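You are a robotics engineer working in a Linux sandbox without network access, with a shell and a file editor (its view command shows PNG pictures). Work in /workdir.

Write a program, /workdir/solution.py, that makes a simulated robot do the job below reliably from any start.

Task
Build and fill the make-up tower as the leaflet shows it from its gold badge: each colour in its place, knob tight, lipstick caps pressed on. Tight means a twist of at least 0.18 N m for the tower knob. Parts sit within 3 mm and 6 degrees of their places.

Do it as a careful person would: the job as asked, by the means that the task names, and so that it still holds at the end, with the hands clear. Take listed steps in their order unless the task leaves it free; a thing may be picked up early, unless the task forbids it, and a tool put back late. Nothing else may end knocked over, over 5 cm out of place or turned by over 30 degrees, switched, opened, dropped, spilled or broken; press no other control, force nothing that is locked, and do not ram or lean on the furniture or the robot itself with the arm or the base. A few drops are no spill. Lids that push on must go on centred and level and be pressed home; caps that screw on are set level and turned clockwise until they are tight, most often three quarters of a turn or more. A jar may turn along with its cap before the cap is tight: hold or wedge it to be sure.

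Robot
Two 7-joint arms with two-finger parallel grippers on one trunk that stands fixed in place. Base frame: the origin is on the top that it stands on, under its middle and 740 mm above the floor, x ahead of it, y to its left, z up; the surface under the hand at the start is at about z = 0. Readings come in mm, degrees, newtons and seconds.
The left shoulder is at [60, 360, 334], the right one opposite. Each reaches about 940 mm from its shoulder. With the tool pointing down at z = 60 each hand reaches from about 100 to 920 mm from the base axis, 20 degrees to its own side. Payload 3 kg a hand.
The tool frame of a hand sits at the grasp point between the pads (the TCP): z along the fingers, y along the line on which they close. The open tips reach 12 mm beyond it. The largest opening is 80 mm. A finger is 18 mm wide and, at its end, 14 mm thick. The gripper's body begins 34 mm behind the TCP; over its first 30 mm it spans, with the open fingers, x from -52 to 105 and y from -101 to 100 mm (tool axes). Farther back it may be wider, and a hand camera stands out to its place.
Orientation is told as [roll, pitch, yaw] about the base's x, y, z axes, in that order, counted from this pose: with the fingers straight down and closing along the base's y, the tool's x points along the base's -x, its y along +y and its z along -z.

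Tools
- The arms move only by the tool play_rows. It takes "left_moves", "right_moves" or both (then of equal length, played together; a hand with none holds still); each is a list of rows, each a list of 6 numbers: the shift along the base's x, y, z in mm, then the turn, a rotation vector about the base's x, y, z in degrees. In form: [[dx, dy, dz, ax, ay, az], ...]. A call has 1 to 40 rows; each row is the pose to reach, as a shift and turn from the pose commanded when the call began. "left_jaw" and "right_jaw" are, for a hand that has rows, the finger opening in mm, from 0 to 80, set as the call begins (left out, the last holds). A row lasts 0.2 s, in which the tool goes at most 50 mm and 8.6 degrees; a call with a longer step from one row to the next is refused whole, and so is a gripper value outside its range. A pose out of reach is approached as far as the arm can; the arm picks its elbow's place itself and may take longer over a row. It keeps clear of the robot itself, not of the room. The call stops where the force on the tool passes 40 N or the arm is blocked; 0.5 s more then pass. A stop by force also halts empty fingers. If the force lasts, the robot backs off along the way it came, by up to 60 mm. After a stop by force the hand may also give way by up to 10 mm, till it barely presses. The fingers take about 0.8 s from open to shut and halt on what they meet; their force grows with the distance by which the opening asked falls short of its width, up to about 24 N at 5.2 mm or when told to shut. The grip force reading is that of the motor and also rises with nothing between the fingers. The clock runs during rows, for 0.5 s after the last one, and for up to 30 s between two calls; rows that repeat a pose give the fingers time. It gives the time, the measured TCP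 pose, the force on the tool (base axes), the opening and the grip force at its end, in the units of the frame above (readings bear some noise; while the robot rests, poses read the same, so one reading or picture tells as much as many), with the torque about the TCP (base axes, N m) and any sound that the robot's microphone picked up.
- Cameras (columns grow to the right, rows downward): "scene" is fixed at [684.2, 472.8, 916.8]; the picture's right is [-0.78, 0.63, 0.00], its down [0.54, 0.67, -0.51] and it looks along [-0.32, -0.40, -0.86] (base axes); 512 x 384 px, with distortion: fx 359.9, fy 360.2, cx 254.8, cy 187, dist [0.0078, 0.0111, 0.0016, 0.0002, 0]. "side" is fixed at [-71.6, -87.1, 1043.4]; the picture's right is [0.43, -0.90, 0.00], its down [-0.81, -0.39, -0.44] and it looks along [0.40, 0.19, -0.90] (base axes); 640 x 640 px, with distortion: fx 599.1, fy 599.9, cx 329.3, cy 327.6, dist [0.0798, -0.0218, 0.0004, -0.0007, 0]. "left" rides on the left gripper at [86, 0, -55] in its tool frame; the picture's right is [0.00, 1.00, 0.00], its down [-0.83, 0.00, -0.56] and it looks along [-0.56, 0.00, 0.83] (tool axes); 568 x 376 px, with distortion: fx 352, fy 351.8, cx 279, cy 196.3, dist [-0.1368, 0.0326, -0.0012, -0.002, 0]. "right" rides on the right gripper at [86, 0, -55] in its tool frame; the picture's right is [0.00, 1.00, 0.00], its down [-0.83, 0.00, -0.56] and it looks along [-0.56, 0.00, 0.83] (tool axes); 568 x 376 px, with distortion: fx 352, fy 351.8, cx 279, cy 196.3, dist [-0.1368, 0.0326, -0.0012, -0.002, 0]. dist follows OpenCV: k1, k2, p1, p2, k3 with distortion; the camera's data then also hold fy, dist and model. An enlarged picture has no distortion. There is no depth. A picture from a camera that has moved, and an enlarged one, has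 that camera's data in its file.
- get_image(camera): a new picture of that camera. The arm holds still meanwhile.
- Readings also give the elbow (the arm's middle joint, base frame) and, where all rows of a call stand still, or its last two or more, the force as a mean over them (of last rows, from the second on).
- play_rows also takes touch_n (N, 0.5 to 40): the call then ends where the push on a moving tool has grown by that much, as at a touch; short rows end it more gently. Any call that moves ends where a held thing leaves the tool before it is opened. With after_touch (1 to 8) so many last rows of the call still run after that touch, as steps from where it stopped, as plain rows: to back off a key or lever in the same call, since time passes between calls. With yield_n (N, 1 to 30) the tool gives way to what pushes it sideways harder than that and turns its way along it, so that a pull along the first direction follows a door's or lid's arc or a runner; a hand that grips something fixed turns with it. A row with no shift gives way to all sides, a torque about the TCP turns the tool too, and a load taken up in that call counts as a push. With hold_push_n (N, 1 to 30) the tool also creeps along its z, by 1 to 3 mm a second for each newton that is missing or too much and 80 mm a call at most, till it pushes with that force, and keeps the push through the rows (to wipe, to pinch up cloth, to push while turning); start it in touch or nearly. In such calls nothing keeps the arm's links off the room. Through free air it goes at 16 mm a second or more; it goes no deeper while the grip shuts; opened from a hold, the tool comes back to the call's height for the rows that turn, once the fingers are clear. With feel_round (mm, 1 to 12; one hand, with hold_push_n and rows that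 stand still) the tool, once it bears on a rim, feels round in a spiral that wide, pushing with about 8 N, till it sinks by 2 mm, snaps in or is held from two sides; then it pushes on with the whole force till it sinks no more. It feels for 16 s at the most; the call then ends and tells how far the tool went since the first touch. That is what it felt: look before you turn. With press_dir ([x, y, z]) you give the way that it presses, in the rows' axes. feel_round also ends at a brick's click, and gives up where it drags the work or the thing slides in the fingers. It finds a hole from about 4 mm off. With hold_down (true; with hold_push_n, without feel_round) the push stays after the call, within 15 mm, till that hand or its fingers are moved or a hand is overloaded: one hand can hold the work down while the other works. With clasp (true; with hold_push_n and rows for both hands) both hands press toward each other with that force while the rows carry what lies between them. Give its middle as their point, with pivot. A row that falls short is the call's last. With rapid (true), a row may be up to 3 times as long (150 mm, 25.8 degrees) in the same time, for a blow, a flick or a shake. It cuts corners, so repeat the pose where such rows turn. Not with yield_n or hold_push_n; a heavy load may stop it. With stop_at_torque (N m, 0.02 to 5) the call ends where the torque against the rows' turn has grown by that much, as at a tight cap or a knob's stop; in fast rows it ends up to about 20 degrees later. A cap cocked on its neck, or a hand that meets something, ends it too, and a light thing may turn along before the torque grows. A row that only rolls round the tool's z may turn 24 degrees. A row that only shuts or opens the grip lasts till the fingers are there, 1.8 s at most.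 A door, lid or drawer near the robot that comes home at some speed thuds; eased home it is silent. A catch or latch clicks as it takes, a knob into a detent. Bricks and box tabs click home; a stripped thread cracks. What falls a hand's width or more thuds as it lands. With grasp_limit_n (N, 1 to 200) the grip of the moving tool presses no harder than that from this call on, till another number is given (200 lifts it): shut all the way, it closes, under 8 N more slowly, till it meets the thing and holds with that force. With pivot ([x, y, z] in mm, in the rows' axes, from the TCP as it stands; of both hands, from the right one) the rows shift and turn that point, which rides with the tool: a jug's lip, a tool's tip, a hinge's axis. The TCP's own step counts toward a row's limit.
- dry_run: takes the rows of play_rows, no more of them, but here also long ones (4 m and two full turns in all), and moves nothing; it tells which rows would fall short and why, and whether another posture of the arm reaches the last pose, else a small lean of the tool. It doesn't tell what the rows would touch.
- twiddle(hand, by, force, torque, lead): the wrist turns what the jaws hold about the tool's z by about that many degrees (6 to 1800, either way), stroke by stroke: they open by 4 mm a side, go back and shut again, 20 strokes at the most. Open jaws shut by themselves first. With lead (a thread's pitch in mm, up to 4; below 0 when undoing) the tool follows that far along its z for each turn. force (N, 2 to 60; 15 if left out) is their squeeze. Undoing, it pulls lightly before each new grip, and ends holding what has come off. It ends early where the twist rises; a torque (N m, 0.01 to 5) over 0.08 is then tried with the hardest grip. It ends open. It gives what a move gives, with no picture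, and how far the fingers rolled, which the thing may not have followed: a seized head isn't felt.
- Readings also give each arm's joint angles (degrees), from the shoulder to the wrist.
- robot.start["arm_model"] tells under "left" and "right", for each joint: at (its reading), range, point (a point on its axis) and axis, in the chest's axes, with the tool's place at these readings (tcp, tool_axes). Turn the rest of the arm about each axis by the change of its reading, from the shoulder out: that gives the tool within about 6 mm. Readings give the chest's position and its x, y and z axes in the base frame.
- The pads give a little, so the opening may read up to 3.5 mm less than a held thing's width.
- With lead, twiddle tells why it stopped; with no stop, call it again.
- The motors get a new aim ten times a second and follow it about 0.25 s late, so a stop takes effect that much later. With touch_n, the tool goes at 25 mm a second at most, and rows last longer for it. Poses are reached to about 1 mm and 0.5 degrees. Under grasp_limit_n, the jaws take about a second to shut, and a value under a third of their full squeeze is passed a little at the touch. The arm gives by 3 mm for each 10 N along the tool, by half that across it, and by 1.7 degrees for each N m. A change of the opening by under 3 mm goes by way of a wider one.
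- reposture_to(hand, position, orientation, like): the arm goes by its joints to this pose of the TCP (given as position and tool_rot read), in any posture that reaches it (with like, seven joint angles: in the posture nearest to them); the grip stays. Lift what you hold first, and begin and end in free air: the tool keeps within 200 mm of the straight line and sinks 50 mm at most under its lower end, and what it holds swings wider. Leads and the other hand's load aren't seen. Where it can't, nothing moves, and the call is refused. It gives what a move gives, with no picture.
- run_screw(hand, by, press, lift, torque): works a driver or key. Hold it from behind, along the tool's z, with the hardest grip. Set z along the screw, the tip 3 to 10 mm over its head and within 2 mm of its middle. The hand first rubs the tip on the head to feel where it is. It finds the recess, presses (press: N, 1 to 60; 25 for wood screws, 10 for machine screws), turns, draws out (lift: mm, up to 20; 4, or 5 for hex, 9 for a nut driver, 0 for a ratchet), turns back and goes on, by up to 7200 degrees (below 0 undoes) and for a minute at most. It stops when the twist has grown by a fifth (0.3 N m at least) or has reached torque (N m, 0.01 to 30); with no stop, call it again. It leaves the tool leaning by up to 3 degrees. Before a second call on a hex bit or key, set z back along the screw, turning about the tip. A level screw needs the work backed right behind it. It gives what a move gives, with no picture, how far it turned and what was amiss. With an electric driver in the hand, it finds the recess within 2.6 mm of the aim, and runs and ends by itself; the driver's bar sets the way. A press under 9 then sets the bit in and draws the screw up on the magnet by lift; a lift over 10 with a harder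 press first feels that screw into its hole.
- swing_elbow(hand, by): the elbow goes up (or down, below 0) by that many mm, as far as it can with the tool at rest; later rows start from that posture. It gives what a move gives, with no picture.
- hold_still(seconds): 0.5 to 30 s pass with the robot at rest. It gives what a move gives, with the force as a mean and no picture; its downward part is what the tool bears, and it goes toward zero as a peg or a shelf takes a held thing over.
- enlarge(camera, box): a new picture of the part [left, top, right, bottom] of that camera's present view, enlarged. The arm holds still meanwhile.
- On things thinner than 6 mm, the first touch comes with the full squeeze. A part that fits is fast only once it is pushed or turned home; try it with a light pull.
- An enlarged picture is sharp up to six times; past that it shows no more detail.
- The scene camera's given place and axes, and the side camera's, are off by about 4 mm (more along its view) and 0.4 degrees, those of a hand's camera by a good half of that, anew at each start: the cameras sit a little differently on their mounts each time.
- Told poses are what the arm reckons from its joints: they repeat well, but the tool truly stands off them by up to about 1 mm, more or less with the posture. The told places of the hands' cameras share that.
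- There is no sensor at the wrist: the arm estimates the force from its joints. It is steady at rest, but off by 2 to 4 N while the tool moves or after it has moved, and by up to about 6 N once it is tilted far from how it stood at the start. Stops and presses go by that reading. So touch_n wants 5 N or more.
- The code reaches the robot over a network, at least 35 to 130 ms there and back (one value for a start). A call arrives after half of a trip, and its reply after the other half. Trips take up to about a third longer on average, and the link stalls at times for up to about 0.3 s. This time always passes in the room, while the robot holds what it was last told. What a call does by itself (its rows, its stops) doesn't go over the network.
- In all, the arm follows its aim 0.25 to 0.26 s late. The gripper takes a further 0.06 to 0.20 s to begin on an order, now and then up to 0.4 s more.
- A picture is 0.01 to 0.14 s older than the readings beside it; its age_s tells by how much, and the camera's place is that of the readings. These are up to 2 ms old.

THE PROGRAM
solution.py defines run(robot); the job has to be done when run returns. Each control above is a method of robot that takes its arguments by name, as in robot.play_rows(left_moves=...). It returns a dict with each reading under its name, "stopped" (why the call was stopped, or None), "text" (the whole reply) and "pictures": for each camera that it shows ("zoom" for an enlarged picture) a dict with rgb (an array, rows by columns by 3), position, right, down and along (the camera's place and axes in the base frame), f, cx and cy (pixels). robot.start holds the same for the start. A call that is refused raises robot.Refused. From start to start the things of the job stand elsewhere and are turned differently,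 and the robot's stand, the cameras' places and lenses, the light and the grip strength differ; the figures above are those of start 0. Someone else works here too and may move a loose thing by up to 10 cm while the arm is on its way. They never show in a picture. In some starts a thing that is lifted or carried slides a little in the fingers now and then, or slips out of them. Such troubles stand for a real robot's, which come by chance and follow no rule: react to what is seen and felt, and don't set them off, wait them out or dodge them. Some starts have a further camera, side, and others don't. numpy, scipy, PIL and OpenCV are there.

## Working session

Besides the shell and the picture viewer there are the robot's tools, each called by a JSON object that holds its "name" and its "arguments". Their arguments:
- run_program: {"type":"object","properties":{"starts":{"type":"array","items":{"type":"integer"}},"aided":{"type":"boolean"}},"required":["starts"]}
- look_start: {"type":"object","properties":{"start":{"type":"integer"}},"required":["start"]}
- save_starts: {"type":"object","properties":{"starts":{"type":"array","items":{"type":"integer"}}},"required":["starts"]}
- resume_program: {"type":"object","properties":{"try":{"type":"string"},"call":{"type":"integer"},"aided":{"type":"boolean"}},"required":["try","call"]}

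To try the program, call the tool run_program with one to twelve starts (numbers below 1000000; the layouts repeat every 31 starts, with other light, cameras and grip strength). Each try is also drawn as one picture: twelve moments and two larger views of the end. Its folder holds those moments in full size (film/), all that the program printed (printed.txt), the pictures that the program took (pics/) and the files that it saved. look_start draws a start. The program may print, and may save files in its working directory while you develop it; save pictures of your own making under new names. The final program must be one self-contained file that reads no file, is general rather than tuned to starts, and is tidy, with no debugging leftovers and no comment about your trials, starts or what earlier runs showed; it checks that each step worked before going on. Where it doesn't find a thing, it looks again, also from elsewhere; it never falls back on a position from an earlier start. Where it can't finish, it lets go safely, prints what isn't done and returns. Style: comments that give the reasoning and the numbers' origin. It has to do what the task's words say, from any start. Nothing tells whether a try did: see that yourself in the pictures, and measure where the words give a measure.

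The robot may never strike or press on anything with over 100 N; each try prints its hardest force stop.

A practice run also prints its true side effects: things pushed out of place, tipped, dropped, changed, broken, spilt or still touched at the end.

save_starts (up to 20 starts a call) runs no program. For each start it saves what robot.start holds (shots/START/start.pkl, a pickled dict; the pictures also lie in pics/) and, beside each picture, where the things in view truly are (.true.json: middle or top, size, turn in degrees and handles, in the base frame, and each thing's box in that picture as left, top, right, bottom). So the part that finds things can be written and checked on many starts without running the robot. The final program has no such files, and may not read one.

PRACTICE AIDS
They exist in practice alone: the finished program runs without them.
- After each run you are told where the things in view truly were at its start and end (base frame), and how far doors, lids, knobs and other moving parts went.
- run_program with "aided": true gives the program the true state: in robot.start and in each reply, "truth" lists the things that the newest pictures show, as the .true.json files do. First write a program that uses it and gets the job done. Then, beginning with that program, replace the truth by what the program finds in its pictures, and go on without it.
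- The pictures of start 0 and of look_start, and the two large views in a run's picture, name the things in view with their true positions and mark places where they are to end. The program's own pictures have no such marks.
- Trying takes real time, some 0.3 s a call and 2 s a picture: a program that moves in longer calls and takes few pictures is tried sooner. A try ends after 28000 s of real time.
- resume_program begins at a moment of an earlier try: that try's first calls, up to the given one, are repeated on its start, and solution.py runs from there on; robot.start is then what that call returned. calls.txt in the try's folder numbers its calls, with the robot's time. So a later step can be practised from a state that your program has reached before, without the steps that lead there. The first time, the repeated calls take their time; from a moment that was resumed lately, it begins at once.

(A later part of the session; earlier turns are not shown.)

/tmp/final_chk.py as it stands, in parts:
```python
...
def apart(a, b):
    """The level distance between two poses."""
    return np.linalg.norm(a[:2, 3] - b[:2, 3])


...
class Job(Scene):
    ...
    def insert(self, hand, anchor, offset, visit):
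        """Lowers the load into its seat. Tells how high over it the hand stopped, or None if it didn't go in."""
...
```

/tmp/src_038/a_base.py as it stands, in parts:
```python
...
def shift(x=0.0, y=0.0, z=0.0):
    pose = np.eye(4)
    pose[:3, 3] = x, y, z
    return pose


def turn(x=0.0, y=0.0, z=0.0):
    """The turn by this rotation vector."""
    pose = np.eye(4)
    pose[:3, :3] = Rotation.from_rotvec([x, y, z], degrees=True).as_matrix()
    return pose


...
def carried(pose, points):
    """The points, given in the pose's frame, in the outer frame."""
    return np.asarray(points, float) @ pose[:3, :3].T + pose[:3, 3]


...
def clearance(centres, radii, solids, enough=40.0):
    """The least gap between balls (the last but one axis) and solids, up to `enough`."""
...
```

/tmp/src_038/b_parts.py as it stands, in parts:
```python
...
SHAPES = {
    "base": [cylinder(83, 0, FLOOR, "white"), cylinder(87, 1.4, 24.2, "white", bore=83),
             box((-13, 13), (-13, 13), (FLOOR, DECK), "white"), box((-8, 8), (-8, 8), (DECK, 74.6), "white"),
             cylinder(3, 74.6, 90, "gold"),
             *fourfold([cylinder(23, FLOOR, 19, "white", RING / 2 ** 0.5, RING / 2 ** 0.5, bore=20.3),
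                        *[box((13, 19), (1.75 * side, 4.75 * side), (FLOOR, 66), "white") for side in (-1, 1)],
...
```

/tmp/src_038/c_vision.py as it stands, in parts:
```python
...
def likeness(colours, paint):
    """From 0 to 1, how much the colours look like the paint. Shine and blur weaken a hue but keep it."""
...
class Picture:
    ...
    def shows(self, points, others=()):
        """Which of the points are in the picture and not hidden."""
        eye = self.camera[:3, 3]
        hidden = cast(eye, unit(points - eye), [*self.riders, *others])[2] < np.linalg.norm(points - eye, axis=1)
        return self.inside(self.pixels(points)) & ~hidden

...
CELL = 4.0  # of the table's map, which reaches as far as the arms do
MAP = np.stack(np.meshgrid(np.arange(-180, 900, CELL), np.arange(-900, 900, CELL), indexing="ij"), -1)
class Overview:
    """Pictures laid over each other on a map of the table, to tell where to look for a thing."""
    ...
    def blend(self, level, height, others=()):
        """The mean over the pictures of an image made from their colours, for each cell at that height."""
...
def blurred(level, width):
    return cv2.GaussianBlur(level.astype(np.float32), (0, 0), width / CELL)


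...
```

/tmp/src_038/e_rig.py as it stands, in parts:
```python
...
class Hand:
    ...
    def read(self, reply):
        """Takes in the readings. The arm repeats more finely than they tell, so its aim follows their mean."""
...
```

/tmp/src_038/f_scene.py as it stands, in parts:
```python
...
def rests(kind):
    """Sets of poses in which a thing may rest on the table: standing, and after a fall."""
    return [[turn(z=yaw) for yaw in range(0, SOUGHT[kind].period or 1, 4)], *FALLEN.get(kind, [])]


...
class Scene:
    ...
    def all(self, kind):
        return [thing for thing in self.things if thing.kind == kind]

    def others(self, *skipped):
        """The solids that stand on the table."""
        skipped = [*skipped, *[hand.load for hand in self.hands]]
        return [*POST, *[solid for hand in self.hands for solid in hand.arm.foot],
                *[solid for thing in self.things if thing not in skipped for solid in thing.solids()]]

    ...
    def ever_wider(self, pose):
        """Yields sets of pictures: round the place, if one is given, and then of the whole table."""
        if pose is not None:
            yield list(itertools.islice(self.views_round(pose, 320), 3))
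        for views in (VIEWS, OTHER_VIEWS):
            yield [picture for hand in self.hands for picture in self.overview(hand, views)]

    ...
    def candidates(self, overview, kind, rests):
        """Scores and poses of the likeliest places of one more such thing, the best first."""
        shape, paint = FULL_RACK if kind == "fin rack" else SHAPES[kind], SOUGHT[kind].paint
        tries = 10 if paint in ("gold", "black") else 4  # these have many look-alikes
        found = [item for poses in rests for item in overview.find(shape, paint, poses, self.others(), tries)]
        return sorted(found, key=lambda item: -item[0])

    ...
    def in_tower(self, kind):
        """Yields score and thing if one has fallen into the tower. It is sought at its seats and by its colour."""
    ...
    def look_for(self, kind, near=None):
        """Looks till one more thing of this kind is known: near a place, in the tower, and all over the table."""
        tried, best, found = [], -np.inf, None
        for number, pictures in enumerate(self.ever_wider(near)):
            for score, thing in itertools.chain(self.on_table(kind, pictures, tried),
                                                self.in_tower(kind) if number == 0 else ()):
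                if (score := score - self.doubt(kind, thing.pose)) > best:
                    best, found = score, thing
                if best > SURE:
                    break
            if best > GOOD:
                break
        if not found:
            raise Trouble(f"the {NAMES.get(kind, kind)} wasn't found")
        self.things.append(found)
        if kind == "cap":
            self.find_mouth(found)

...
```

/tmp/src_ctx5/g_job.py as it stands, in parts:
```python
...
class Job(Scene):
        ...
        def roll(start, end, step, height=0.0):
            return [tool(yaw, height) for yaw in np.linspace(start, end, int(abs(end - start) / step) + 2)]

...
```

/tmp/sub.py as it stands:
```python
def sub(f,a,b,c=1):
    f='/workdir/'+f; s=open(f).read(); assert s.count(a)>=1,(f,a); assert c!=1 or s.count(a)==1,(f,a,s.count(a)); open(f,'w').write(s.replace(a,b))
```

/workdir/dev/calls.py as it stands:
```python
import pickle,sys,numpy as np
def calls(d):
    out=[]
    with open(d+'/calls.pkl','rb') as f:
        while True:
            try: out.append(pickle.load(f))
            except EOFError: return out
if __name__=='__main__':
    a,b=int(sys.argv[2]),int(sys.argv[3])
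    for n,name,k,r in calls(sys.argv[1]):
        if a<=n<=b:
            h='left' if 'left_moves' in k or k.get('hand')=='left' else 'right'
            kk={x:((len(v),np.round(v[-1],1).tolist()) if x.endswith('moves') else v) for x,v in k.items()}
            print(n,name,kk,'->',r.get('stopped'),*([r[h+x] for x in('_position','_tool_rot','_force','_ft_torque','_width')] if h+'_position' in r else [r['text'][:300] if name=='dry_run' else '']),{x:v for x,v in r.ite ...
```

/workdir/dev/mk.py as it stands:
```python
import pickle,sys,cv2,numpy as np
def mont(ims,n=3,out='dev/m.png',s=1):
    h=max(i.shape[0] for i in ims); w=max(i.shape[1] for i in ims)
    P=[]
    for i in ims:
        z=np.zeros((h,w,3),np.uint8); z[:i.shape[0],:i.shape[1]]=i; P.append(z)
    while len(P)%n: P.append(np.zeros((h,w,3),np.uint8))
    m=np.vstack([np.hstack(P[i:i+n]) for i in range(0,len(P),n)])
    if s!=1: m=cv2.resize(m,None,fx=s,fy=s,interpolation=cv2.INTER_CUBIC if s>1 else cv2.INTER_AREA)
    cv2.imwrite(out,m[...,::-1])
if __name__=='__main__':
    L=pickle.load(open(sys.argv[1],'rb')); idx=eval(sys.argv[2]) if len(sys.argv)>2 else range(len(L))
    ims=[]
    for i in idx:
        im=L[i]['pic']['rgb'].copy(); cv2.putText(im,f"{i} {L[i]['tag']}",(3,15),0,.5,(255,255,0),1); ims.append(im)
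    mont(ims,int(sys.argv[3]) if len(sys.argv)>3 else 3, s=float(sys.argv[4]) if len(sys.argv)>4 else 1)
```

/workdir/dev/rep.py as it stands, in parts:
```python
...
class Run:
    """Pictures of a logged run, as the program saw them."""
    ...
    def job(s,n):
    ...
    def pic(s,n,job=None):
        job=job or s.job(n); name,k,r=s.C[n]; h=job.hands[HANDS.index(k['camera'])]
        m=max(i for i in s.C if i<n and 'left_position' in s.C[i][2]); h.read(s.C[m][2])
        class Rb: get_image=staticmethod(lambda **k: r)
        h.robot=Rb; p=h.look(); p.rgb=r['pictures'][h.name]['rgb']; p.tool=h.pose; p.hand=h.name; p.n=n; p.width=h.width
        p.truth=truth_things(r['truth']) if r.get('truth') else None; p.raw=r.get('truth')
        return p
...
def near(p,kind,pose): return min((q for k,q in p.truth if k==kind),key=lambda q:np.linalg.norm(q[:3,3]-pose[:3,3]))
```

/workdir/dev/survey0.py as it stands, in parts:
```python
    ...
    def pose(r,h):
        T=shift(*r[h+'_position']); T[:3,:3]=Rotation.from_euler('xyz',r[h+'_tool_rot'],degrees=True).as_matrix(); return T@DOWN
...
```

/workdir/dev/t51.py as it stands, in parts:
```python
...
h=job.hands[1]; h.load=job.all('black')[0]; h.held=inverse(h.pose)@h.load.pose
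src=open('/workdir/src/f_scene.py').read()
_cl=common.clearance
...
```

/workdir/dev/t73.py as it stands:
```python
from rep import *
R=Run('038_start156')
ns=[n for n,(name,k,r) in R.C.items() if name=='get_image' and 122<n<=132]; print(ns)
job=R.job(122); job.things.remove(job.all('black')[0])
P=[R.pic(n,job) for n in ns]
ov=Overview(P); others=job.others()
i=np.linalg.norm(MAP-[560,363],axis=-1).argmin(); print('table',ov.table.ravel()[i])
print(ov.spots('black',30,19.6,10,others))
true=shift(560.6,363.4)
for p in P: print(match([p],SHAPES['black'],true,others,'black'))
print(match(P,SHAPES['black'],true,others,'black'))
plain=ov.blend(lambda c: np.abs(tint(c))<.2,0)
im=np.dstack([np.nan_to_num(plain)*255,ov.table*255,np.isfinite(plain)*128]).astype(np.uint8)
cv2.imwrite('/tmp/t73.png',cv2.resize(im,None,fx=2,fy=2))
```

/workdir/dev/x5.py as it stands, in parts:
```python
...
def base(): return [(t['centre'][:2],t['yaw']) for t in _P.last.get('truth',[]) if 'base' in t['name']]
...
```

```bash
cd /workdir/dev; export OMP_NUM_THREADS=1; cat >> t73.py <<'E'
def level(colours):
    bright = np.log(colours.min(-1) + 0.03)
    darker = cv2.GaussianBlur(bright, (0, 0), 3) - bright
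    return 8 * np.clip(darker - 0.04, 0, 0.2) * likeness(colours, 'black')
for h in (20,30):
    L=ov.blend(level,h,others); a,b=np.unravel_index(i,L.shape)
    print(h); print(np.round(L[a-8:a+9,b-8:b+9],1))
print(clearance(np.array([[[560,363,10.]]]),np.zeros(1),others,25))
im=np.clip(np.nan_to_num(L)*600,0,255).astype(np.uint8)
cv2.imwrite('/tmp/t73.png',cv2.resize(np.dstack([im,im,np.maximum(im,ov.table*60)]),None,fx=3,fy=3))
coloured=[s for s in SHAPES['black'] if s.paint=='black']; print([(s.pose[:3,3],s.half) for s in coloured])
E
python3 t73.py 2>&1 | tail -45
```

```text
 [360. 620.]
 [228. 608.]
 [772. 272.]]
0.6211710157562301
0.5353085415138379
0.6379800059658376
0.6295755108610339
20
[[0.  0.  0.  0.  0.  0.  0.  0.  0.  0.  0.  0.  0.  0.  0.  0.  0. ]
 [0.  0.  0.  0.  0.1 0.  0.  0.  0.  0.  0.  0.  0.  0.  0.  0.  0. ]
 [0.  0.  0.  0.2 0.  0.  0.1 0.7 0.6 0.1 0.2 0.  0.  0.  0.  0.  0. ]
 [0.  0.  0.3 0.2 0.  0.2 0.  0.  0.  0.  0.1 0.6 0.2 0.  0.1 0.  0. ]
 [0.  0.  0.2 0.  0.2 0.2 0.6 0.7 0.8 1.1 0.8 0.2 0.3 0.5 0.  0.  0. ]
 [0.  0.1 0.  0.  0.6 0.4 0.6 0.5 0.1 0.  0.2 0.5 0.1 0.6 0.3 0.  0. ]
 [0.  0.1 0.  0.5 0.  0.5 0.5 0.  0.  0.  0.  0.4 0.8 0.4 0.5 0.  0. ]
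 [0.  0.3 0.3 0.1 0.3 0.5 0.  0.  0.  0.  0.  0.  0.6 0.2 0.8 0.  0. ]
 [0.  0.2 0.6 0.  0.5 0.4 0.  0.  0.  0.  0.  0.  0.5 0.3 1.1 0.  0. ]
 [0.  0.  0.6 0.  1.  0.4 0.  0.  0.  0.  0.1 0.  0.5 0.  0.4 0.2 0. ]
 [0.  0.  0.4 0.2 0.2 0.6 0.  0.  0.  0.  0.  0.1 1.1 0.  0.5 0.1 0. ]
 [0.  0.  0.2 0.4 0.  0.6 0.4 0.  0.  0.  0.1 1.1 0.  0.4 0.5 0.  0. ]
 [0.  0.  0.  0.1 0.3 0.1 0.4 0.7 0.6 0.5 0.5 0.  0.1 0.5 0.3 0.  0. ]
 [0.  0.  0.  0.  0.3 0.8 0.3 0.8 0.7 0.1 0.  0.2 0.4 0.4 0.  0.  0. ]
 [0.  0.  0.  0.  0.  0.  0.5 0.5 0.2 0.6 0.6 0.5 0.1 0.  0.  0.  0. ]
 [0.  0.  0.  0.  0.  0.  0.  0.  0.  0.  0.  0.  0.  0.  0.  0.  0. ]
 [0.  0.  0.  0.  0.  0.  0.  0.  0.  0.  0.  0.  0.  0.  0.  0.  0. ]]
30
[[0.  0.  0.1 0.  0.1 0.3 0.  0.  0.  0.  0.  0.  0.  0.  0.  0.  0. ]
 [0.  0.2 0.1 0.  0.  0.1 0.4 0.2 0.  0.  0.  0.  0.  0.  0.  0.  0. ]
 [0.  0.2 0.  0.  0.  0.  0.  0.1 0.  0.  0.  0.2 0.2 0.  0.  0.  0. ]
 [0.3 0.2 0.  0.  0.1 0.5 0.5 0.7 0.8 1.  0.2 0.  0.  0.5 0.4 0.  0. ]
 [0.2 0.  0.  0.  0.5 0.6 0.5 0.5 0.1 0.1 0.1 0.6 0.5 0.  0.4 0.4 0. ]
 [0.  0.  0.  0.5 0.7 0.5 0.1 0.  0.  0.  0.1 0.2 0.6 0.4 0.  0.3 0. ]
 [0.3 0.  0.  0.5 0.8 0.1 0.  0.  0.  0.  0.  0.  0.4 0.6 0.  0.4 0. ]
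 [0.1 0.1 0.  0.5 0.5 0.  0.  0.  0.  0.  0.  0.  0.4 0.9 0.  0.3 0. ]
 [0.  0.2 0.  0.5 0.2 0.  0.  0.  0.  0.  0.  0.  0.1 0.8 0.1 0.  0. ]
 [0.  0.1 0.  0.  0.4 0.  0.  0.  0.  0.  0.  0.  0.3 0.6 0.  0.  0.2]
 [0.  0.  0.  0.  1.1 0.1 0.1 0.  0.  0.  0.  0.2 0.9 0.2 0.  0.2 0. ]
 [0.  0.  0.  0.  0.1 1.  0.3 0.  0.  0.  0.3 0.4 0.5 0.  0.  0.  0. ]
 [0.  0.  0.  0.  0.  0.1 1.2 1.  0.5 0.7 1.3 0.5 0.  0.  0.  0.  0. ]
 [0.  0.  0.  0.  0.1 0.  0.  0.2 0.5 0.2 0.  0.  0.  0.  0.  0.  0. ]
 [0.  0.  0.  0.  0.  0.5 0.  0.  0.  0.  0.  0.  0.  0.  0.  0.  0. ]
 [0.  0.  0.  0.  0.  0.  0.5 0.5 0.2 0.2 0.  0.  0.  0.  0.  0.  0. ]
 [0.  0.  0.  0.  0.  0.  0.  0.  0.  0.  0.  0.  0.  0.  0.  0.  0. ]]
[25]
[(array([ 0.  ,  0.  , 27.95]), array([19.6 , 19.6 ,  4.95]))]
```

View /tmp/t73.png

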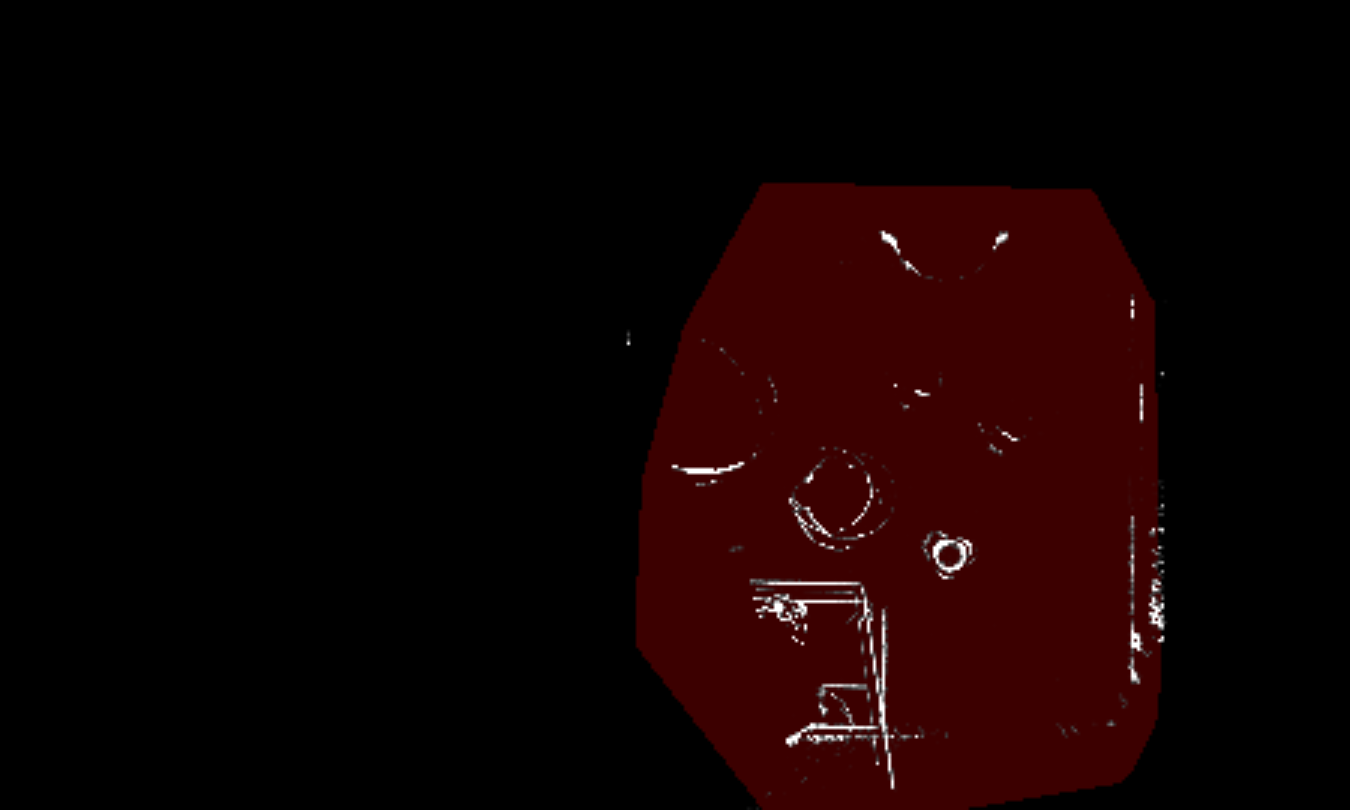

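```bash
cd /workdir/dev; export OMP_NUM_THREADS=1; cat >> t73.py <<'E'
print('-----')
levels=np.nan_to_num(np.where(ov.table,L,np.nan)); radius=19.6
line = np.arange(-int(radius / CELL) - 2, int(radius / CELL) + 3) * CELL / (1.2 * radius)
dome = np.clip(1 - line ** 2 - line[:, None] ** 2, 0, 1)
inner, outer = cv2.filter2D(levels, -1, dome / dome.sum()), blurred(levels, max(5, radius / 3))
sides = [np.roll(outer, np.round(turn(z=45 * k)[:2, 0] * (1.3 * radius + 12) / CELL).astype(int), (0, 1)) for k in range(8)]
patch = inner - np.sort(sides, 0)[-2]
np.set_printoptions(linewidth=200)
print(np.round(inner[a-5:a+6,b-5:b+6],3)); print(np.round(patch[a-5:a+6,b-5:b+6],3))
peaks = (inner == cv2.dilate(inner, np.ones((len(line) // 2 | 1,) * 2)))
print(peaks[a-5:a+6,b-5:b+6].astype(int))
E
python3 t73.py 2>&1 | sed -n '/-----/,$p'
```

```text
-----
[[0.157 0.175 0.181 0.18  0.176 0.17  0.166 0.163 0.159 0.152 0.14 ]
 [0.171 0.188 0.193 0.19  0.186 0.181 0.178 0.178 0.177 0.173 0.162]
 [0.177 0.193 0.197 0.192 0.187 0.182 0.18  0.185 0.188 0.186 0.178]
 [0.174 0.189 0.194 0.189 0.182 0.177 0.175 0.183 0.191 0.193 0.185]
 [0.168 0.182 0.189 0.187 0.184 0.188 0.178 0.18  0.191 0.193 0.185]
 [0.16  0.176 0.183 0.185 0.186 0.193 0.186 0.178 0.184 0.187 0.181]
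 [0.151 0.168 0.178 0.182 0.181 0.182 0.181 0.18  0.181 0.179 0.17 ]
 [0.14  0.16  0.175 0.183 0.186 0.186 0.185 0.181 0.177 0.168 0.154]
 [0.128 0.151 0.171 0.183 0.19  0.192 0.189 0.18  0.169 0.154 0.137]
 [0.115 0.139 0.162 0.177 0.187 0.19  0.184 0.172 0.155 0.136 0.116]
 [0.1   0.125 0.148 0.164 0.174 0.177 0.169 0.156 0.137 0.115 0.093]]
[[-0.037 -0.01  -0.062 -0.03   0.028  0.083  0.068 -0.    -0.058 -0.023 -0.066]
 [-0.074 -0.053 -0.014  0.024  0.082  0.125  0.108  0.043  0.013 -0.034 -0.104]
 [-0.086 -0.037  0.021  0.021  0.084  0.132  0.108  0.075  0.017 -0.057 -0.105]
 [-0.036  0.024  0.082  0.063  0.08   0.127  0.102  0.113  0.06  -0.005 -0.062]
 [ 0.038  0.091  0.133  0.112  0.105  0.143  0.129  0.132  0.1    0.048 -0.001]
 [ 0.079  0.105  0.118  0.126  0.14   0.154  0.131  0.106  0.087  0.06   0.036]
 [ 0.005  0.035  0.051  0.066  0.105  0.114  0.137  0.106  0.054 -0.008 -0.046]
 [-0.058 -0.033  0.028  0.038  0.045  0.073  0.086  0.1    0.079  0.005 -0.063]
 [-0.08  -0.015 -0.021 -0.036 -0.017  0.041  0.049  0.034  0.036  0.019 -0.07 ]
 [-0.061 -0.072 -0.097 -0.097 -0.049  0.019  0.013 -0.026 -0.038 -0.058 -0.068]
 [-0.034 -0.078 -0.119 -0.119 -0.07   0.003 -0.017 -0.052 -0.09  -0.13  -0.093]]
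[[0 0 0 0 0 0 0 0 0 0 0]
 [0 0 0 0 0 0 0 0 0 0 0]
 [0 0 1 0 0 0 0 0 0 0 0]
 [0 0 0 0 0 0 0 0 0 1 0]
 [0 0 0 0 0 0 0 0 0 0 0]
 [0 0 0 0 0 0 0 0 0 0 0]
 [0 0 0 0 0 0 0 0 0 0 0]
 [0 0 0 0 0 0 0 0 0 0 0]
 [0 0 0 0 0 0 0 0 0 0 0]
 [0 0 0 0 0 0 0 0 0 0 0]
 [0 0 0 0 0 0 0 0 0 0 0]]
```

```bash
cd /workdir/dev; cat surv.py; cat common.py | head -30; ls ../runs/*/calls.pkl | wc -l; ls ../runs/*/calls.pkl | cut -d/ -f3 | tr '\n' ' '; df -h /workdir | tail -1
```

```text
import sys; sys.path.insert(0,'/workdir/dev')
from rep import *
def surveys():
    """name -> survey pictures (cached)"""
    f='/tmp/surveys.pkl'; S=pickle.load(open(f,'rb')) if os.path.exists(f) else {}; new=False
    for d in sorted(glob.glob('/workdir/runs/02[159]_start*')+glob.glob('/workdir/runs/0[3-9]*_start*')):
        name=os.path.basename(d)
        if name in S or not os.path.exists(d+'/calls.pkl'): continue
        C={n:(nm,k,r) for n,nm,k,r in itertools.islice(calls(d),60)}
        if min(C)>1: continue
        n0=int(name.split('start')[1])%31; st=pickle.load(open(f'/workdir/shots/{n0}/start.pkl','rb'))
        class Rb: start=st; Refused=RuntimeError
        job=Job(Rb); P=[]
        for h in job.hands:
            Q=[]
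            for n in [n for n in C if C[n][0]=='get_image' and C[n][1]['camera']==h.name and n<=32][:5]:
                h.read(C[n-1][2]); r=C[n][2]
                class R2: get_image=staticmethod(lambda **k: r)
                h.robot=R2; Q.append(h.look())
            h.calibrate(Q); P+=Q
        S[name]=[vars(p) for p in P]; new=True
        for p in S[name]: p['riders']=[tuple(r) for r in p['riders']]; p['colours']=p['colours'].astype(np.float16)
    if new: pickle.dump(S,open(f,'wb'))
    out={}
    for k,L in S.items():
        out[k]=[]
        for v in L:
            p=Picture.__new__(Picture); vars(p).update(v); p.riders=[Solid(*r) for r in p.riders]; p.colours=p.colours.astype(np.float32); out[k].append(p)
    return out
if __name__=='__main__':
    ims=[]
    for k,P in surveys().items():
        O=Overview(P); im=np.dstack([np.nan_to_num(O.blend(lambda c:c[...,i],0)) for i in range(3)])[::-1,::-1]
        im=np.clip(im*120,0,255).astype(np.uint8)[:,300:].copy(); lf=O.leaflet(); im[::4,65]=(255,0,0)
        cv2.putText(im,k[9:]+' %d %d'%(lf[1,3],heading(lf)),(3,15),0,.5,(255,255,0),1); ims.append(im)
    mont(ims,8)
import pickle, glob, sys, re, time
sys.path.insert(0,'/workdir/dev')
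from mk import mont
import os
for f in ('a_base','b_parts','d_arm','c_vision','e_rig','f_scene','g_job'):
    if os.path.exists(f'/workdir/src/{f}.py'): exec(compile(open(f'/workdir/src/{f}.py').read(),f'/workdir/src/{f}.py','exec'))
def kind_of(name):
    for k in ('base','fin','tray','cap','knob'):
        if name.endswith(k): return k
    return name.split()[0]
def truth_things(T):
    out=[]
    for t in T:
        k=kind_of(t['name']); c=t['centre']
        out.append((k,shift(c[0],c[1],t['foot_top_z'][0])@turn(z=t['yaw']-(90 if k=='base' else 0))))
    return out
def read_pose(r,h):
    T=shift(*r[h+'_position']); T[:3,:3]=Rotation.from_euler('xyz',r[h+'_tool_rot'],degrees=True).as_matrix(); return T@DOWN
SURV={int(re.search(r'start(\d+)',f).group(1)):f for f in glob.glob('/workdir/runs/01[01]_start*/log.pkl')}
def note(*a): pass
107
012_start1 013_start1 013_start2 013_start4 014_start1 014_start2 014_start4 015_start2 016_start2 017_start2 018_start2 019_start1 019_start4 020_start1 020_start4 020_start5 020_start8 021_start0 021_start1 021_start12 021_start4 021_start5 021_start8 022_start1 023_start1 024_start1 025_start0 025_start1 025_start4 025_start5 026_start12 026_start8 027_start8 028_start8 029_start37 029_start38 029_start41 029_start44 029_start50 029_start54 030_start33 030_start34 030_start37 030_start38 030_start40 030_start42 030_start44 030_start45 030_start46 030_start48 030_start54 030_start55 031_start33 031_start37 031_start38 031_start47 031_start49 031_start51 031_start52 031_start55 031_start56 031_start57 031_start58 031_start59 032_start39 032_start41 032_start43 032_start55 033_start31 033_start35 033_start36 033_start38 033_start51 033_start53 033_start56 033_start60 033_start61 033_start70 033_start74 033_start81 034_start102 034_start103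 034_start104 034_start106 034_start107 034_start108 034_start109 034_start110 034_start94 034_start95 034_start96 034_start99 037_start116 037_start124 037_start131 038_start127 038_start129 038_start132 038_start136 038_start143 038_start146 038_start147 038_start153 038_start154 038_start155 038_start156 038_start162 /dev/vda        252G   14G   68G  17% /
```

```bash
cd /workdir/dev; export OMP_NUM_THREADS=1; cat > t74.py <<'E'
from rep import *
def variants(self, paint, height, radius, others):
    def level(colours):
        bright = np.log(colours.min(-1) + 0.03)
        if paint == "black":
            darker = cv2.GaussianBlur(bright, (0, 0), 3) - bright
            return 8 * np.clip(darker - 0.04, 0, 0.2) * likeness(colours, paint)
        return bright if paint == "white" else likeness(colours, paint)
    levels = np.where(self.table, self.blend(level, height, others), np.nan)
    if paint == "white":
        levels = (levels - blurred(np.nan_to_num(levels), 60) / (blurred(np.isfinite(levels), 60) + 1e-3)).clip(0)
    levels = np.nan_to_num(levels)
    line = np.arange(-int(radius / CELL) - 2, int(radius / CELL) + 3) * CELL / (1.2 * radius)
    out=[]
    for v in range(3):
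        dome = np.clip(1 - line ** 2 - line[:, None] ** 2, 0, 1)
        if v==2: dome=np.clip(3*dome,0,1)
        inner, outer = cv2.filter2D(levels, -1, dome / dome.sum()), blurred(levels, max(5, radius / 3))
        sides = [np.roll(outer, np.round(turn(z=45 * k)[:2, 0] * (1.3 * radius + 12) / CELL).astype(int), (0, 1)) for k in range(8)]
        patch = inner - np.sort(sides, 0)[-2]
        key = inner+patch if v==1 else inner
        peaks = (key == cv2.dilate(key, np.ones((len(line) // 2 | 1,) * 2))) & (patch > 0.015)
        if not peaks.any(): out.append(np.zeros((0,2))); continue
        room = clearance(np.c_[MAP[peaks], np.full(peaks.sum(), 10)][:, None], np.zeros(1), others, min(radius, 25))
        order = np.argsort(-patch[peaks] * room ** 2)
        out.append(MAP[peaks][order[room[order] > 5]])
    return out
def rank(sp,pose,r=18):
    d=np.linalg.norm(sp-pose[:2,3],axis=1); k=np.flatnonzero(d<r); return int(k[0]) if len(k) else 99
for d in sorted(glob.glob('/workdir/runs/'+sys.argv[1])):
    R=Run(os.path.basename(d)); n0=min(R.states); job=R.job(n0); things=list(job.things)
    ns=[n for n,(name,k,r) in R.C.items() if name=='get_image']
    P=[R.pic(n,job) for n in ns if n<=n0]; ov=Overview(P); row=[]
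    t=job.all('black')
    if not t: continue
    t=t[0]; others=job.others(t)
    row.append([rank(s,t.pose) for s in variants(ov,'black',30,19.6,others)])
    end=min(n for n in R.states if R.states[n]['done']>=4)
    Q=[R.pic(n,job) for n in ns if n0<n<end]
    Q=[p for p in Q if p.shows(carried(t.pose,[[0,0,30]]),others)[0] and p.camera[2,3]>200]
    for k in range(0,len(Q)-1,2):
        row.append([rank(s,t.pose) for s in variants(Overview(Q[k:k+3]),'black',30,19.6,others)])
    if d.endswith('156'): row.append(('case',[rank(s,shift(560.6,363.4)) for s in variants(Overview([R.pic(n,job) for n in (125,128,132)]),'black',30,19.6,others)]))
    print(os.path.basename(d),row,flush=True)
E
(timeout 280 python3 t74.py '038_*' > /tmp/t74a.txt 2>&1 &) ; timeout 280 python3 t74.py '034_*' > /tmp/t74b.txt 2>&1; sleep 5; cat /tmp/t74a.txt /tmp/t74b.txt
```

```text
038_start127 [[99, 99, 99]]
038_start129 [[99, 99, 0]]
038_start132 [[99, 0, 0]]
038_start136 [[99, 99, 0]]
038_start143 [[99, 1, 0], [1, 0, 0], [99, 0, 0], [99, 0, 99], [99, 0, 0], [99, 99, 0]]
038_start146 [[99, 99, 99]]
038_start147 [[99, 99, 0]]
038_start153 [[99, 99, 0]]
038_start154 [[99, 1, 0], [99, 99, 0]]
038_start155 [[99, 99, 99]]
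038_start156 [[0, 99, 0], ('case', [12, 4, 0])]
038_start162 [[99, 99, 0]]
034_start102 [[1, 1, 0]]
034_start103 [[99, 99, 1]]
034_start104 [[1, 1, 0], [0, 0, 0], [99, 99, 99]]
034_start106 [[0, 0, 0], [0, 0, 0]]
034_start107 [[99, 99, 0]]
034_start108 [[99, 99, 1]]
034_start109 [[0, 0, 0], [99, 99, 0]]
034_start110 [[99, 99, 99]]
034_start94 [[99, 99, 0]]
034_start95 [[0, 0, 0], [99, 0, 0], [0, 0, 0]]
034_start96 [[99, 99, 99]]
034_start99 [[0, 0, 0]]
```

```bash
cd /workdir/dev; export OMP_NUM_THREADS=1; python3 - <<'E'
s=open('t74.py').read()
s=s.replace("def rank(sp,pose,r=18):\n    d=np.linalg.norm(sp-pose[:2,3],axis=1); k=np.flatnonzero(d<r); return int(k[0]) if len(k) else 99",
"def rank(sp,pose,r=33):\n    d=np.linalg.norm(sp-pose[:2,3],axis=1); k=np.flatnonzero(d<r); return '%d:%d'%(k[0],d[k[0]]) if len(k) else 'NONE'")
s=s.replace("for v in range(3):","for v in range(4):").replace("if v==2: dome=np.clip(3*dome,0,1)","if v>=2: dome=np.clip(3*dome,0,1)").replace("if v==1 else","if v in(1,3) else")
s=s.replace("print(os.path.basename(d),row,flush=True)","print(os.path.basename(d),str(row).replace(\"'\",''),flush=True)")
open('t74.py','w').write(s)
E
(timeout 280 python3 t74.py '03[38]_*' > /tmp/t74a.txt 2>&1 &) ; timeout 280 python3 t74.py '03[14]_*' > /tmp/t74b.txt 2>&1; sleep 8; cat /tmp/t74a.txt /tmp/t74b.txt
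```

```text
033_start31 [[0:21, 0:22, 0:22, 0:22]]
033_start35 [[0:22, 0:23, 0:19, 0:19]]
033_start36 [[0:20, 0:21, 0:5, 0:8]]
033_start38 [[0:22, 0:22, 0:19, 0:18]]
033_start51 [[0:24, 0:24, 0:25, 0:24]]
033_start53 [[0:23, 0:23, 0:25, 0:23]]
033_start56 [[0:22, 0:22, 0:4, 0:22]]
033_start60 [[0:23, 0:20, 0:17, 0:14]]
033_start61 [[0:19, 0:17, 0:3, 0:3], [0:17, 0:17, 0:12, 0:12]]
033_start70 [[0:17, 0:17, 0:3, 0:8]]
033_start74 [[0:18, 0:18, 0:15, 0:2]]
033_start81 [[2:22, 3:22, 0:2, 0:2], [1:25, 1:22, 1:2, 0:11], [1:26, 0:22, 1:18, 0:22], [0:22, 0:22, 0:18, 0:14], [0:22, 0:22, 0:18, 0:18]]
038_start127 [[0:23, 0:19, 0:19, 0:14]]
038_start129 [[0:19, 0:20, 0:3, 0:3]]
038_start132 [[0:20, 0:15, 0:2, 0:8]]
038_start136 [[1:19, 1:18, 0:2, 0:2]]
038_start143 [[1:20, 1:16, 0:5, 0:5], [1:16, 0:17, 0:4, 0:4], [NONE, 0:9, 0:4, 0:6], [0:20, 0:9, 0:18, 0:6], [0:20, 0:16, 0:12, 0:0], [0:21, 0:20, 0:16, 0:16]]
038_start146 [[0:26, 0:26, 0:22, 0:22]]
038_start147 [[0:21, 0:21, 0:17, 0:15]]
038_start153 [[0:22, 0:22, 0:14, 0:14]]
038_start154 [[1:19, 1:17, 0:15, 0:12], [0:20, 0:20, 0:15, 0:15]]
038_start155 [[0:21, 0:22, 0:19, 0:22]]
038_start156 [[0:3, 0:20, 0:0, 0:0], (case, [12:16, 4:0, 0:0, 1:0])]
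038_start162 [[0:25, 0:25, 0:17, 0:17]]
031_start33 [[1:15, 1:11, 0:0, 0:4], [0:12, 0:13, 0:4, 0:4], [0:16, 0:20, 0:3, 0:3]]
031_start37 [[0:0, 0:0, 0:0, 0:0]]
031_start38 [[0:21, 0:21, 0:17, 0:17]]
031_start47 [[1:3, 1:5, 0:0, 0:0], [0:20, 0:23, 0:20, 0:23]]
031_start49 [[0:19, 0:19, 0:3, 0:3]]
031_start51 [[0:24, 0:24, 0:25, 0:24]]
031_start52 [[0:17, 0:13, 0:1, 0:8]]
031_start55 [[0:24, 0:1, 0:1, 0:1]]
031_start56 [[0:22, 0:20, 0:4, 0:22]]
031_start57 [[0:19, 0:17, 0:4, 0:4]]
031_start58 [[0:23, 0:22, 0:19, 0:18]]
031_start59 [[2:16, 2:13, 0:1, 0:2], [0:24, 0:28, 0:24, 0:24]]
034_start102 [[1:16, 1:16, 0:4, 0:4]]
034_start103 [[0:25, 0:25, 0:25, 0:21]]
034_start104 [[1:13, 1:13, 0:1, 0:3], [0:10, 0:9, 0:2, 0:2], [0:19, 0:18, 0:19, 0:27]]
034_start106 [[0:4, 0:4, 0:0, 0:0], [0:15, 0:16, 0:8, 0:4]]
034_start107 [[0:19, 0:19, 0:3, 0:4]]
034_start108 [[0:23, 0:23, 0:23, 0:23]]
034_start109 [[0:2, 0:2, 0:2, 0:2], [0:20, 0:19, 0:11, 0:11]]
034_start110 [[0:20, 0:20, 0:18, 0:12]]
034_start94 [[0:20, 0:20, 0:0, 0:0]]
034_start95 [[0:14, 0:14, 0:2, 0:2], [0:19, 0:14, 0:6, 0:6], [0:15, 0:15, 0:3, 0:3]]
034_start96 [[0:24, 0:24, 0:21, 0:15]]
034_start99 [[0:1, 0:2, 0:1, 0:1]]
```

```bash
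cd /workdir; export OMP_NUM_THREADS=1; grep -n -A3 "^def apart" src/*.py; python3 - <<'E'
import sys; sys.path.insert(0,'/tmp')
from sub import sub
sub('src/c_vision.py','''        dome = np.clip(1 - line ** 2 - line[:, None] ** 2, 0, 1)
''','''        dome = np.clip((1 - line ** 2 - line[:, None] ** 2) * (3 if paint == "black" else 1), 0, 1)  # flat for a rim
''')
sub('src/f_scene.py','''        tried, best, found = [], -np.inf, None
        for number, pictures in enumerate(self.ever_wider(near)):
''','''        tried, best, found = [], -np.inf, None
        # What went missing on the table will hardly be in the tower, so for that the whole table comes first.
        tower_turn = int(near is not None and near[2, 3] < 40 and apart(near, self.base.pose) > 100)
        for number, pictures in enumerate(self.ever_wider(near)):
''')
sub('src/f_scene.py','''self.in_tower(kind) if number == 0 else ()):''','''self.in_tower(kind) if number == tower_turn else ()):''')
E
python3 dev/build.py final /tmp/final_chk.py; awk 'length>120' /tmp/final_chk.py
cd dev; cat > t75.py <<'E'
from rep import *
for d in sorted(glob.glob('/workdir/runs/'+sys.argv[1])):
    R=Run(os.path.basename(d)); n0=min(R.states); job=R.job(n0)
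    ns=[n for n,(name,k,r) in R.C.items() if name=='get_image']
    P=[R.pic(n,job) for n in ns if n<=n0]; t=job.all('black')
    if not t: continue
    t=t[0]; job.things=[x for x in job.things if x is not t]
    f=job.candidates(Overview(P),'black',rests('black')[:1])
    print(os.path.basename(d),[(round(s,2),round(apart(p,t.pose),1)) for s,p in f[:3]],flush=True)
    if d.endswith('156'):
        job=R.job(122); job.things.remove(job.all('black')[0])
        print('  case',[(round(s,2),p[:3,3].round()) for s,p in job.candidates(Overview([R.pic(n,job) for n in (125,128,132)]),'black',rests('black'))[:3]])
E
(timeout 500 python3 t75.py '03[38]_*' > /tmp/t74a.txt 2>&1 &) ; timeout 500 python3 t75.py '03[14]_*' > /tmp/t74b.txt 2>&1; sleep 15; cat /tmp/t74a.txt /tmp/t74b.txt | sed 's/np.float64//g'
```

```text
src/a_base.py:88:def apart(a, b):
src/a_base.py-89-    """The level distance between two poses."""
src/a_base.py-90-    return np.linalg.norm(a[:2, 3] - b[:2, 3])
src/a_base.py-91-
033_start31 [((0.84), (0.2)), ((0.42), (278.9)), ((0.3), (1025.0))]
033_start35 [((0.7), (0.1)), ((0.43), (255.9)), ((0.29), (1126.2))]
033_start36 [((0.77), (0.2)), ((0.27), (949.2)), (0, (436.6))]
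033_start38 [((0.64), (0.0)), ((0.24), (38.4)), ((0.24), (855.2))]
033_start51 [((0.89), (0.1)), ((0.89), (0.1)), ((0.23), (1147.8))]
033_start53 [((0.91), (0.1)), ((0.4), (281.8)), ((0.3), (1091.9))]
033_start56 [((0.83), (0.4)), ((0.3), (686.4)), ((0.23), (709.7))]
033_start60 [((0.87), (0.1)), ((0.2), (1099.5)), ((0.19), (403.8))]
033_start61 [((0.74), (0.1)), ((0.45), (531.4)), ((0.26), (736.7))]
033_start70 [((0.79), (0.1)), ((0.43), (244.0)), ((0.41), (282.1))]
033_start74 [((0.74), (0.0)), ((0.36), (746.7)), ((0.2), (675.7))]
033_start81 [((0.76), (0.2)), ((0.38), (513.9)), ((0.26), (560.5))]
038_start127 [((0.89), (0.4)), ((0.3), (487.3)), ((0.28), (1164.2))]
038_start129 [((0.77), (0.2)), ((0.27), (948.4)), ((0.18), (916.6))]
038_start132 [((0.85), (0.3)), ((0.3), (739.6)), ((0.27), (1058.7))]
038_start136 [((0.74), (0.1)), ((0.56), (670.1)), (0, (249.3))]
038_start143 [((0.73), (0.2)), ((0.48), (585.7)), ((0.38), (511.9))]
038_start146 [((0.89), (0.1)), ((0.47), (204.1)), ((0.33), (1096.8))]
038_start147 [((0.85), (0.6)), ((0.16), (1144.5)), ((0.14), (1137.6))]
038_start153 [((0.88), (0.1)), ((0.44), (173.4)), ((0.22), (829.0))]
038_start154 [((0.78), (0.5)), ((0.4), (564.6)), ((0.29), (777.0))]
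038_start155 [((0.9), (0.1)), ((0.28), (556.1)), ((0.27), (1018.8))]
038_start156 [((0.8), (0.3)), ((0.28), (1095.4)), ((0.25), (965.6))]
  case [((0.86), array([559., 365.,   0.])), ((0.69), array([471.,  -1.,  19.])), ((0.49), array([847., 155.,  19.]))]
038_start162 [((0.58), (0.1)), ((0.19), (142.3)), ((0.19), (36.9))]
031_start33 [((0.78), (0.6)), ((0.43), (268.7)), ((0.32), (463.8))]
031_start37 [((0.73), (0.1)), ((0.41), (572.0)), ((0.41), (480.9))]
031_start38 [((0.64), (0.1)), ((0.35), (818.1)), ((0.27), (922.2))]
031_start47 [((0.73), (0.3)), ((0.37), (506.0)), ((0.3), (925.2))]
031_start49 [((0.84), (0.3)), ((0.33), (361.7)), ((0.29), (1014.0))]
031_start51 [((0.89), (0.1)), ((0.89), (0.1)), ((0.29), (509.4))]
031_start52 [((0.83), (0.1)), ((0.1), (394.1)), (0, (266.0))]
031_start55 [((0.76), (0.2)), ((0.76), (0.2)), ((0.24), (799.6))]
031_start56 [((0.83), (0.6)), ((0.23), (464.7)), ((0.23), (709.6))]
031_start57 [((0.87), (0.3)), ((0.31), (654.7)), ((0.28), (996.3))]
031_start58 [((0.82), (1.8)), ((0.45), (328.3)), ((0.24), (407.3))]
031_start59 [((0.68), (0.3)), (0, (337.9)), (0, (312.4))]
034_start102 [((0.76), (0.2)), ((0.38), (1021.7)), ((0.22), (387.3))]
034_start103 [((0.75), (0.2)), ((0.75), (0.2)), ((0.4), (442.7))]
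034_start104 [((0.74), (0.3)), ((0.45), (435.8)), ((0.34), (828.7))]
034_start106 [((0.75), (0.3)), ((0.34), (394.1)), ((0.3), (592.5))]
034_start107 [((0.83), (0.4)), ((0.82), (0.4)), ((0.41), (317.5))]
034_start108 [((0.73), (0.3)), ((0.73), (0.3)), ((0.21), (937.3))]
034_start109 [((0.61), (0.2)), ((0.41), (209.9)), ((0.29), (921.4))]
034_start110 [((0.77), (0.4)), ((0.42), (275.5)), ((0.22), (276.0))]
034_start94 [((0.81), (0.1)), ((0.5), (545.7)), ((0.47), (545.6))]
034_start95 [((0.72), (0.2)), ((0.35), (342.8)), ((0.29), (342.6))]
034_start96 [((0.91), (0.4)), ((0.46), (293.5)), ((0.22), (1135.2))]
034_start99 [((0.71), (0.1)), ((0.29), (959.4)), ((0.09), (177.0))]
```

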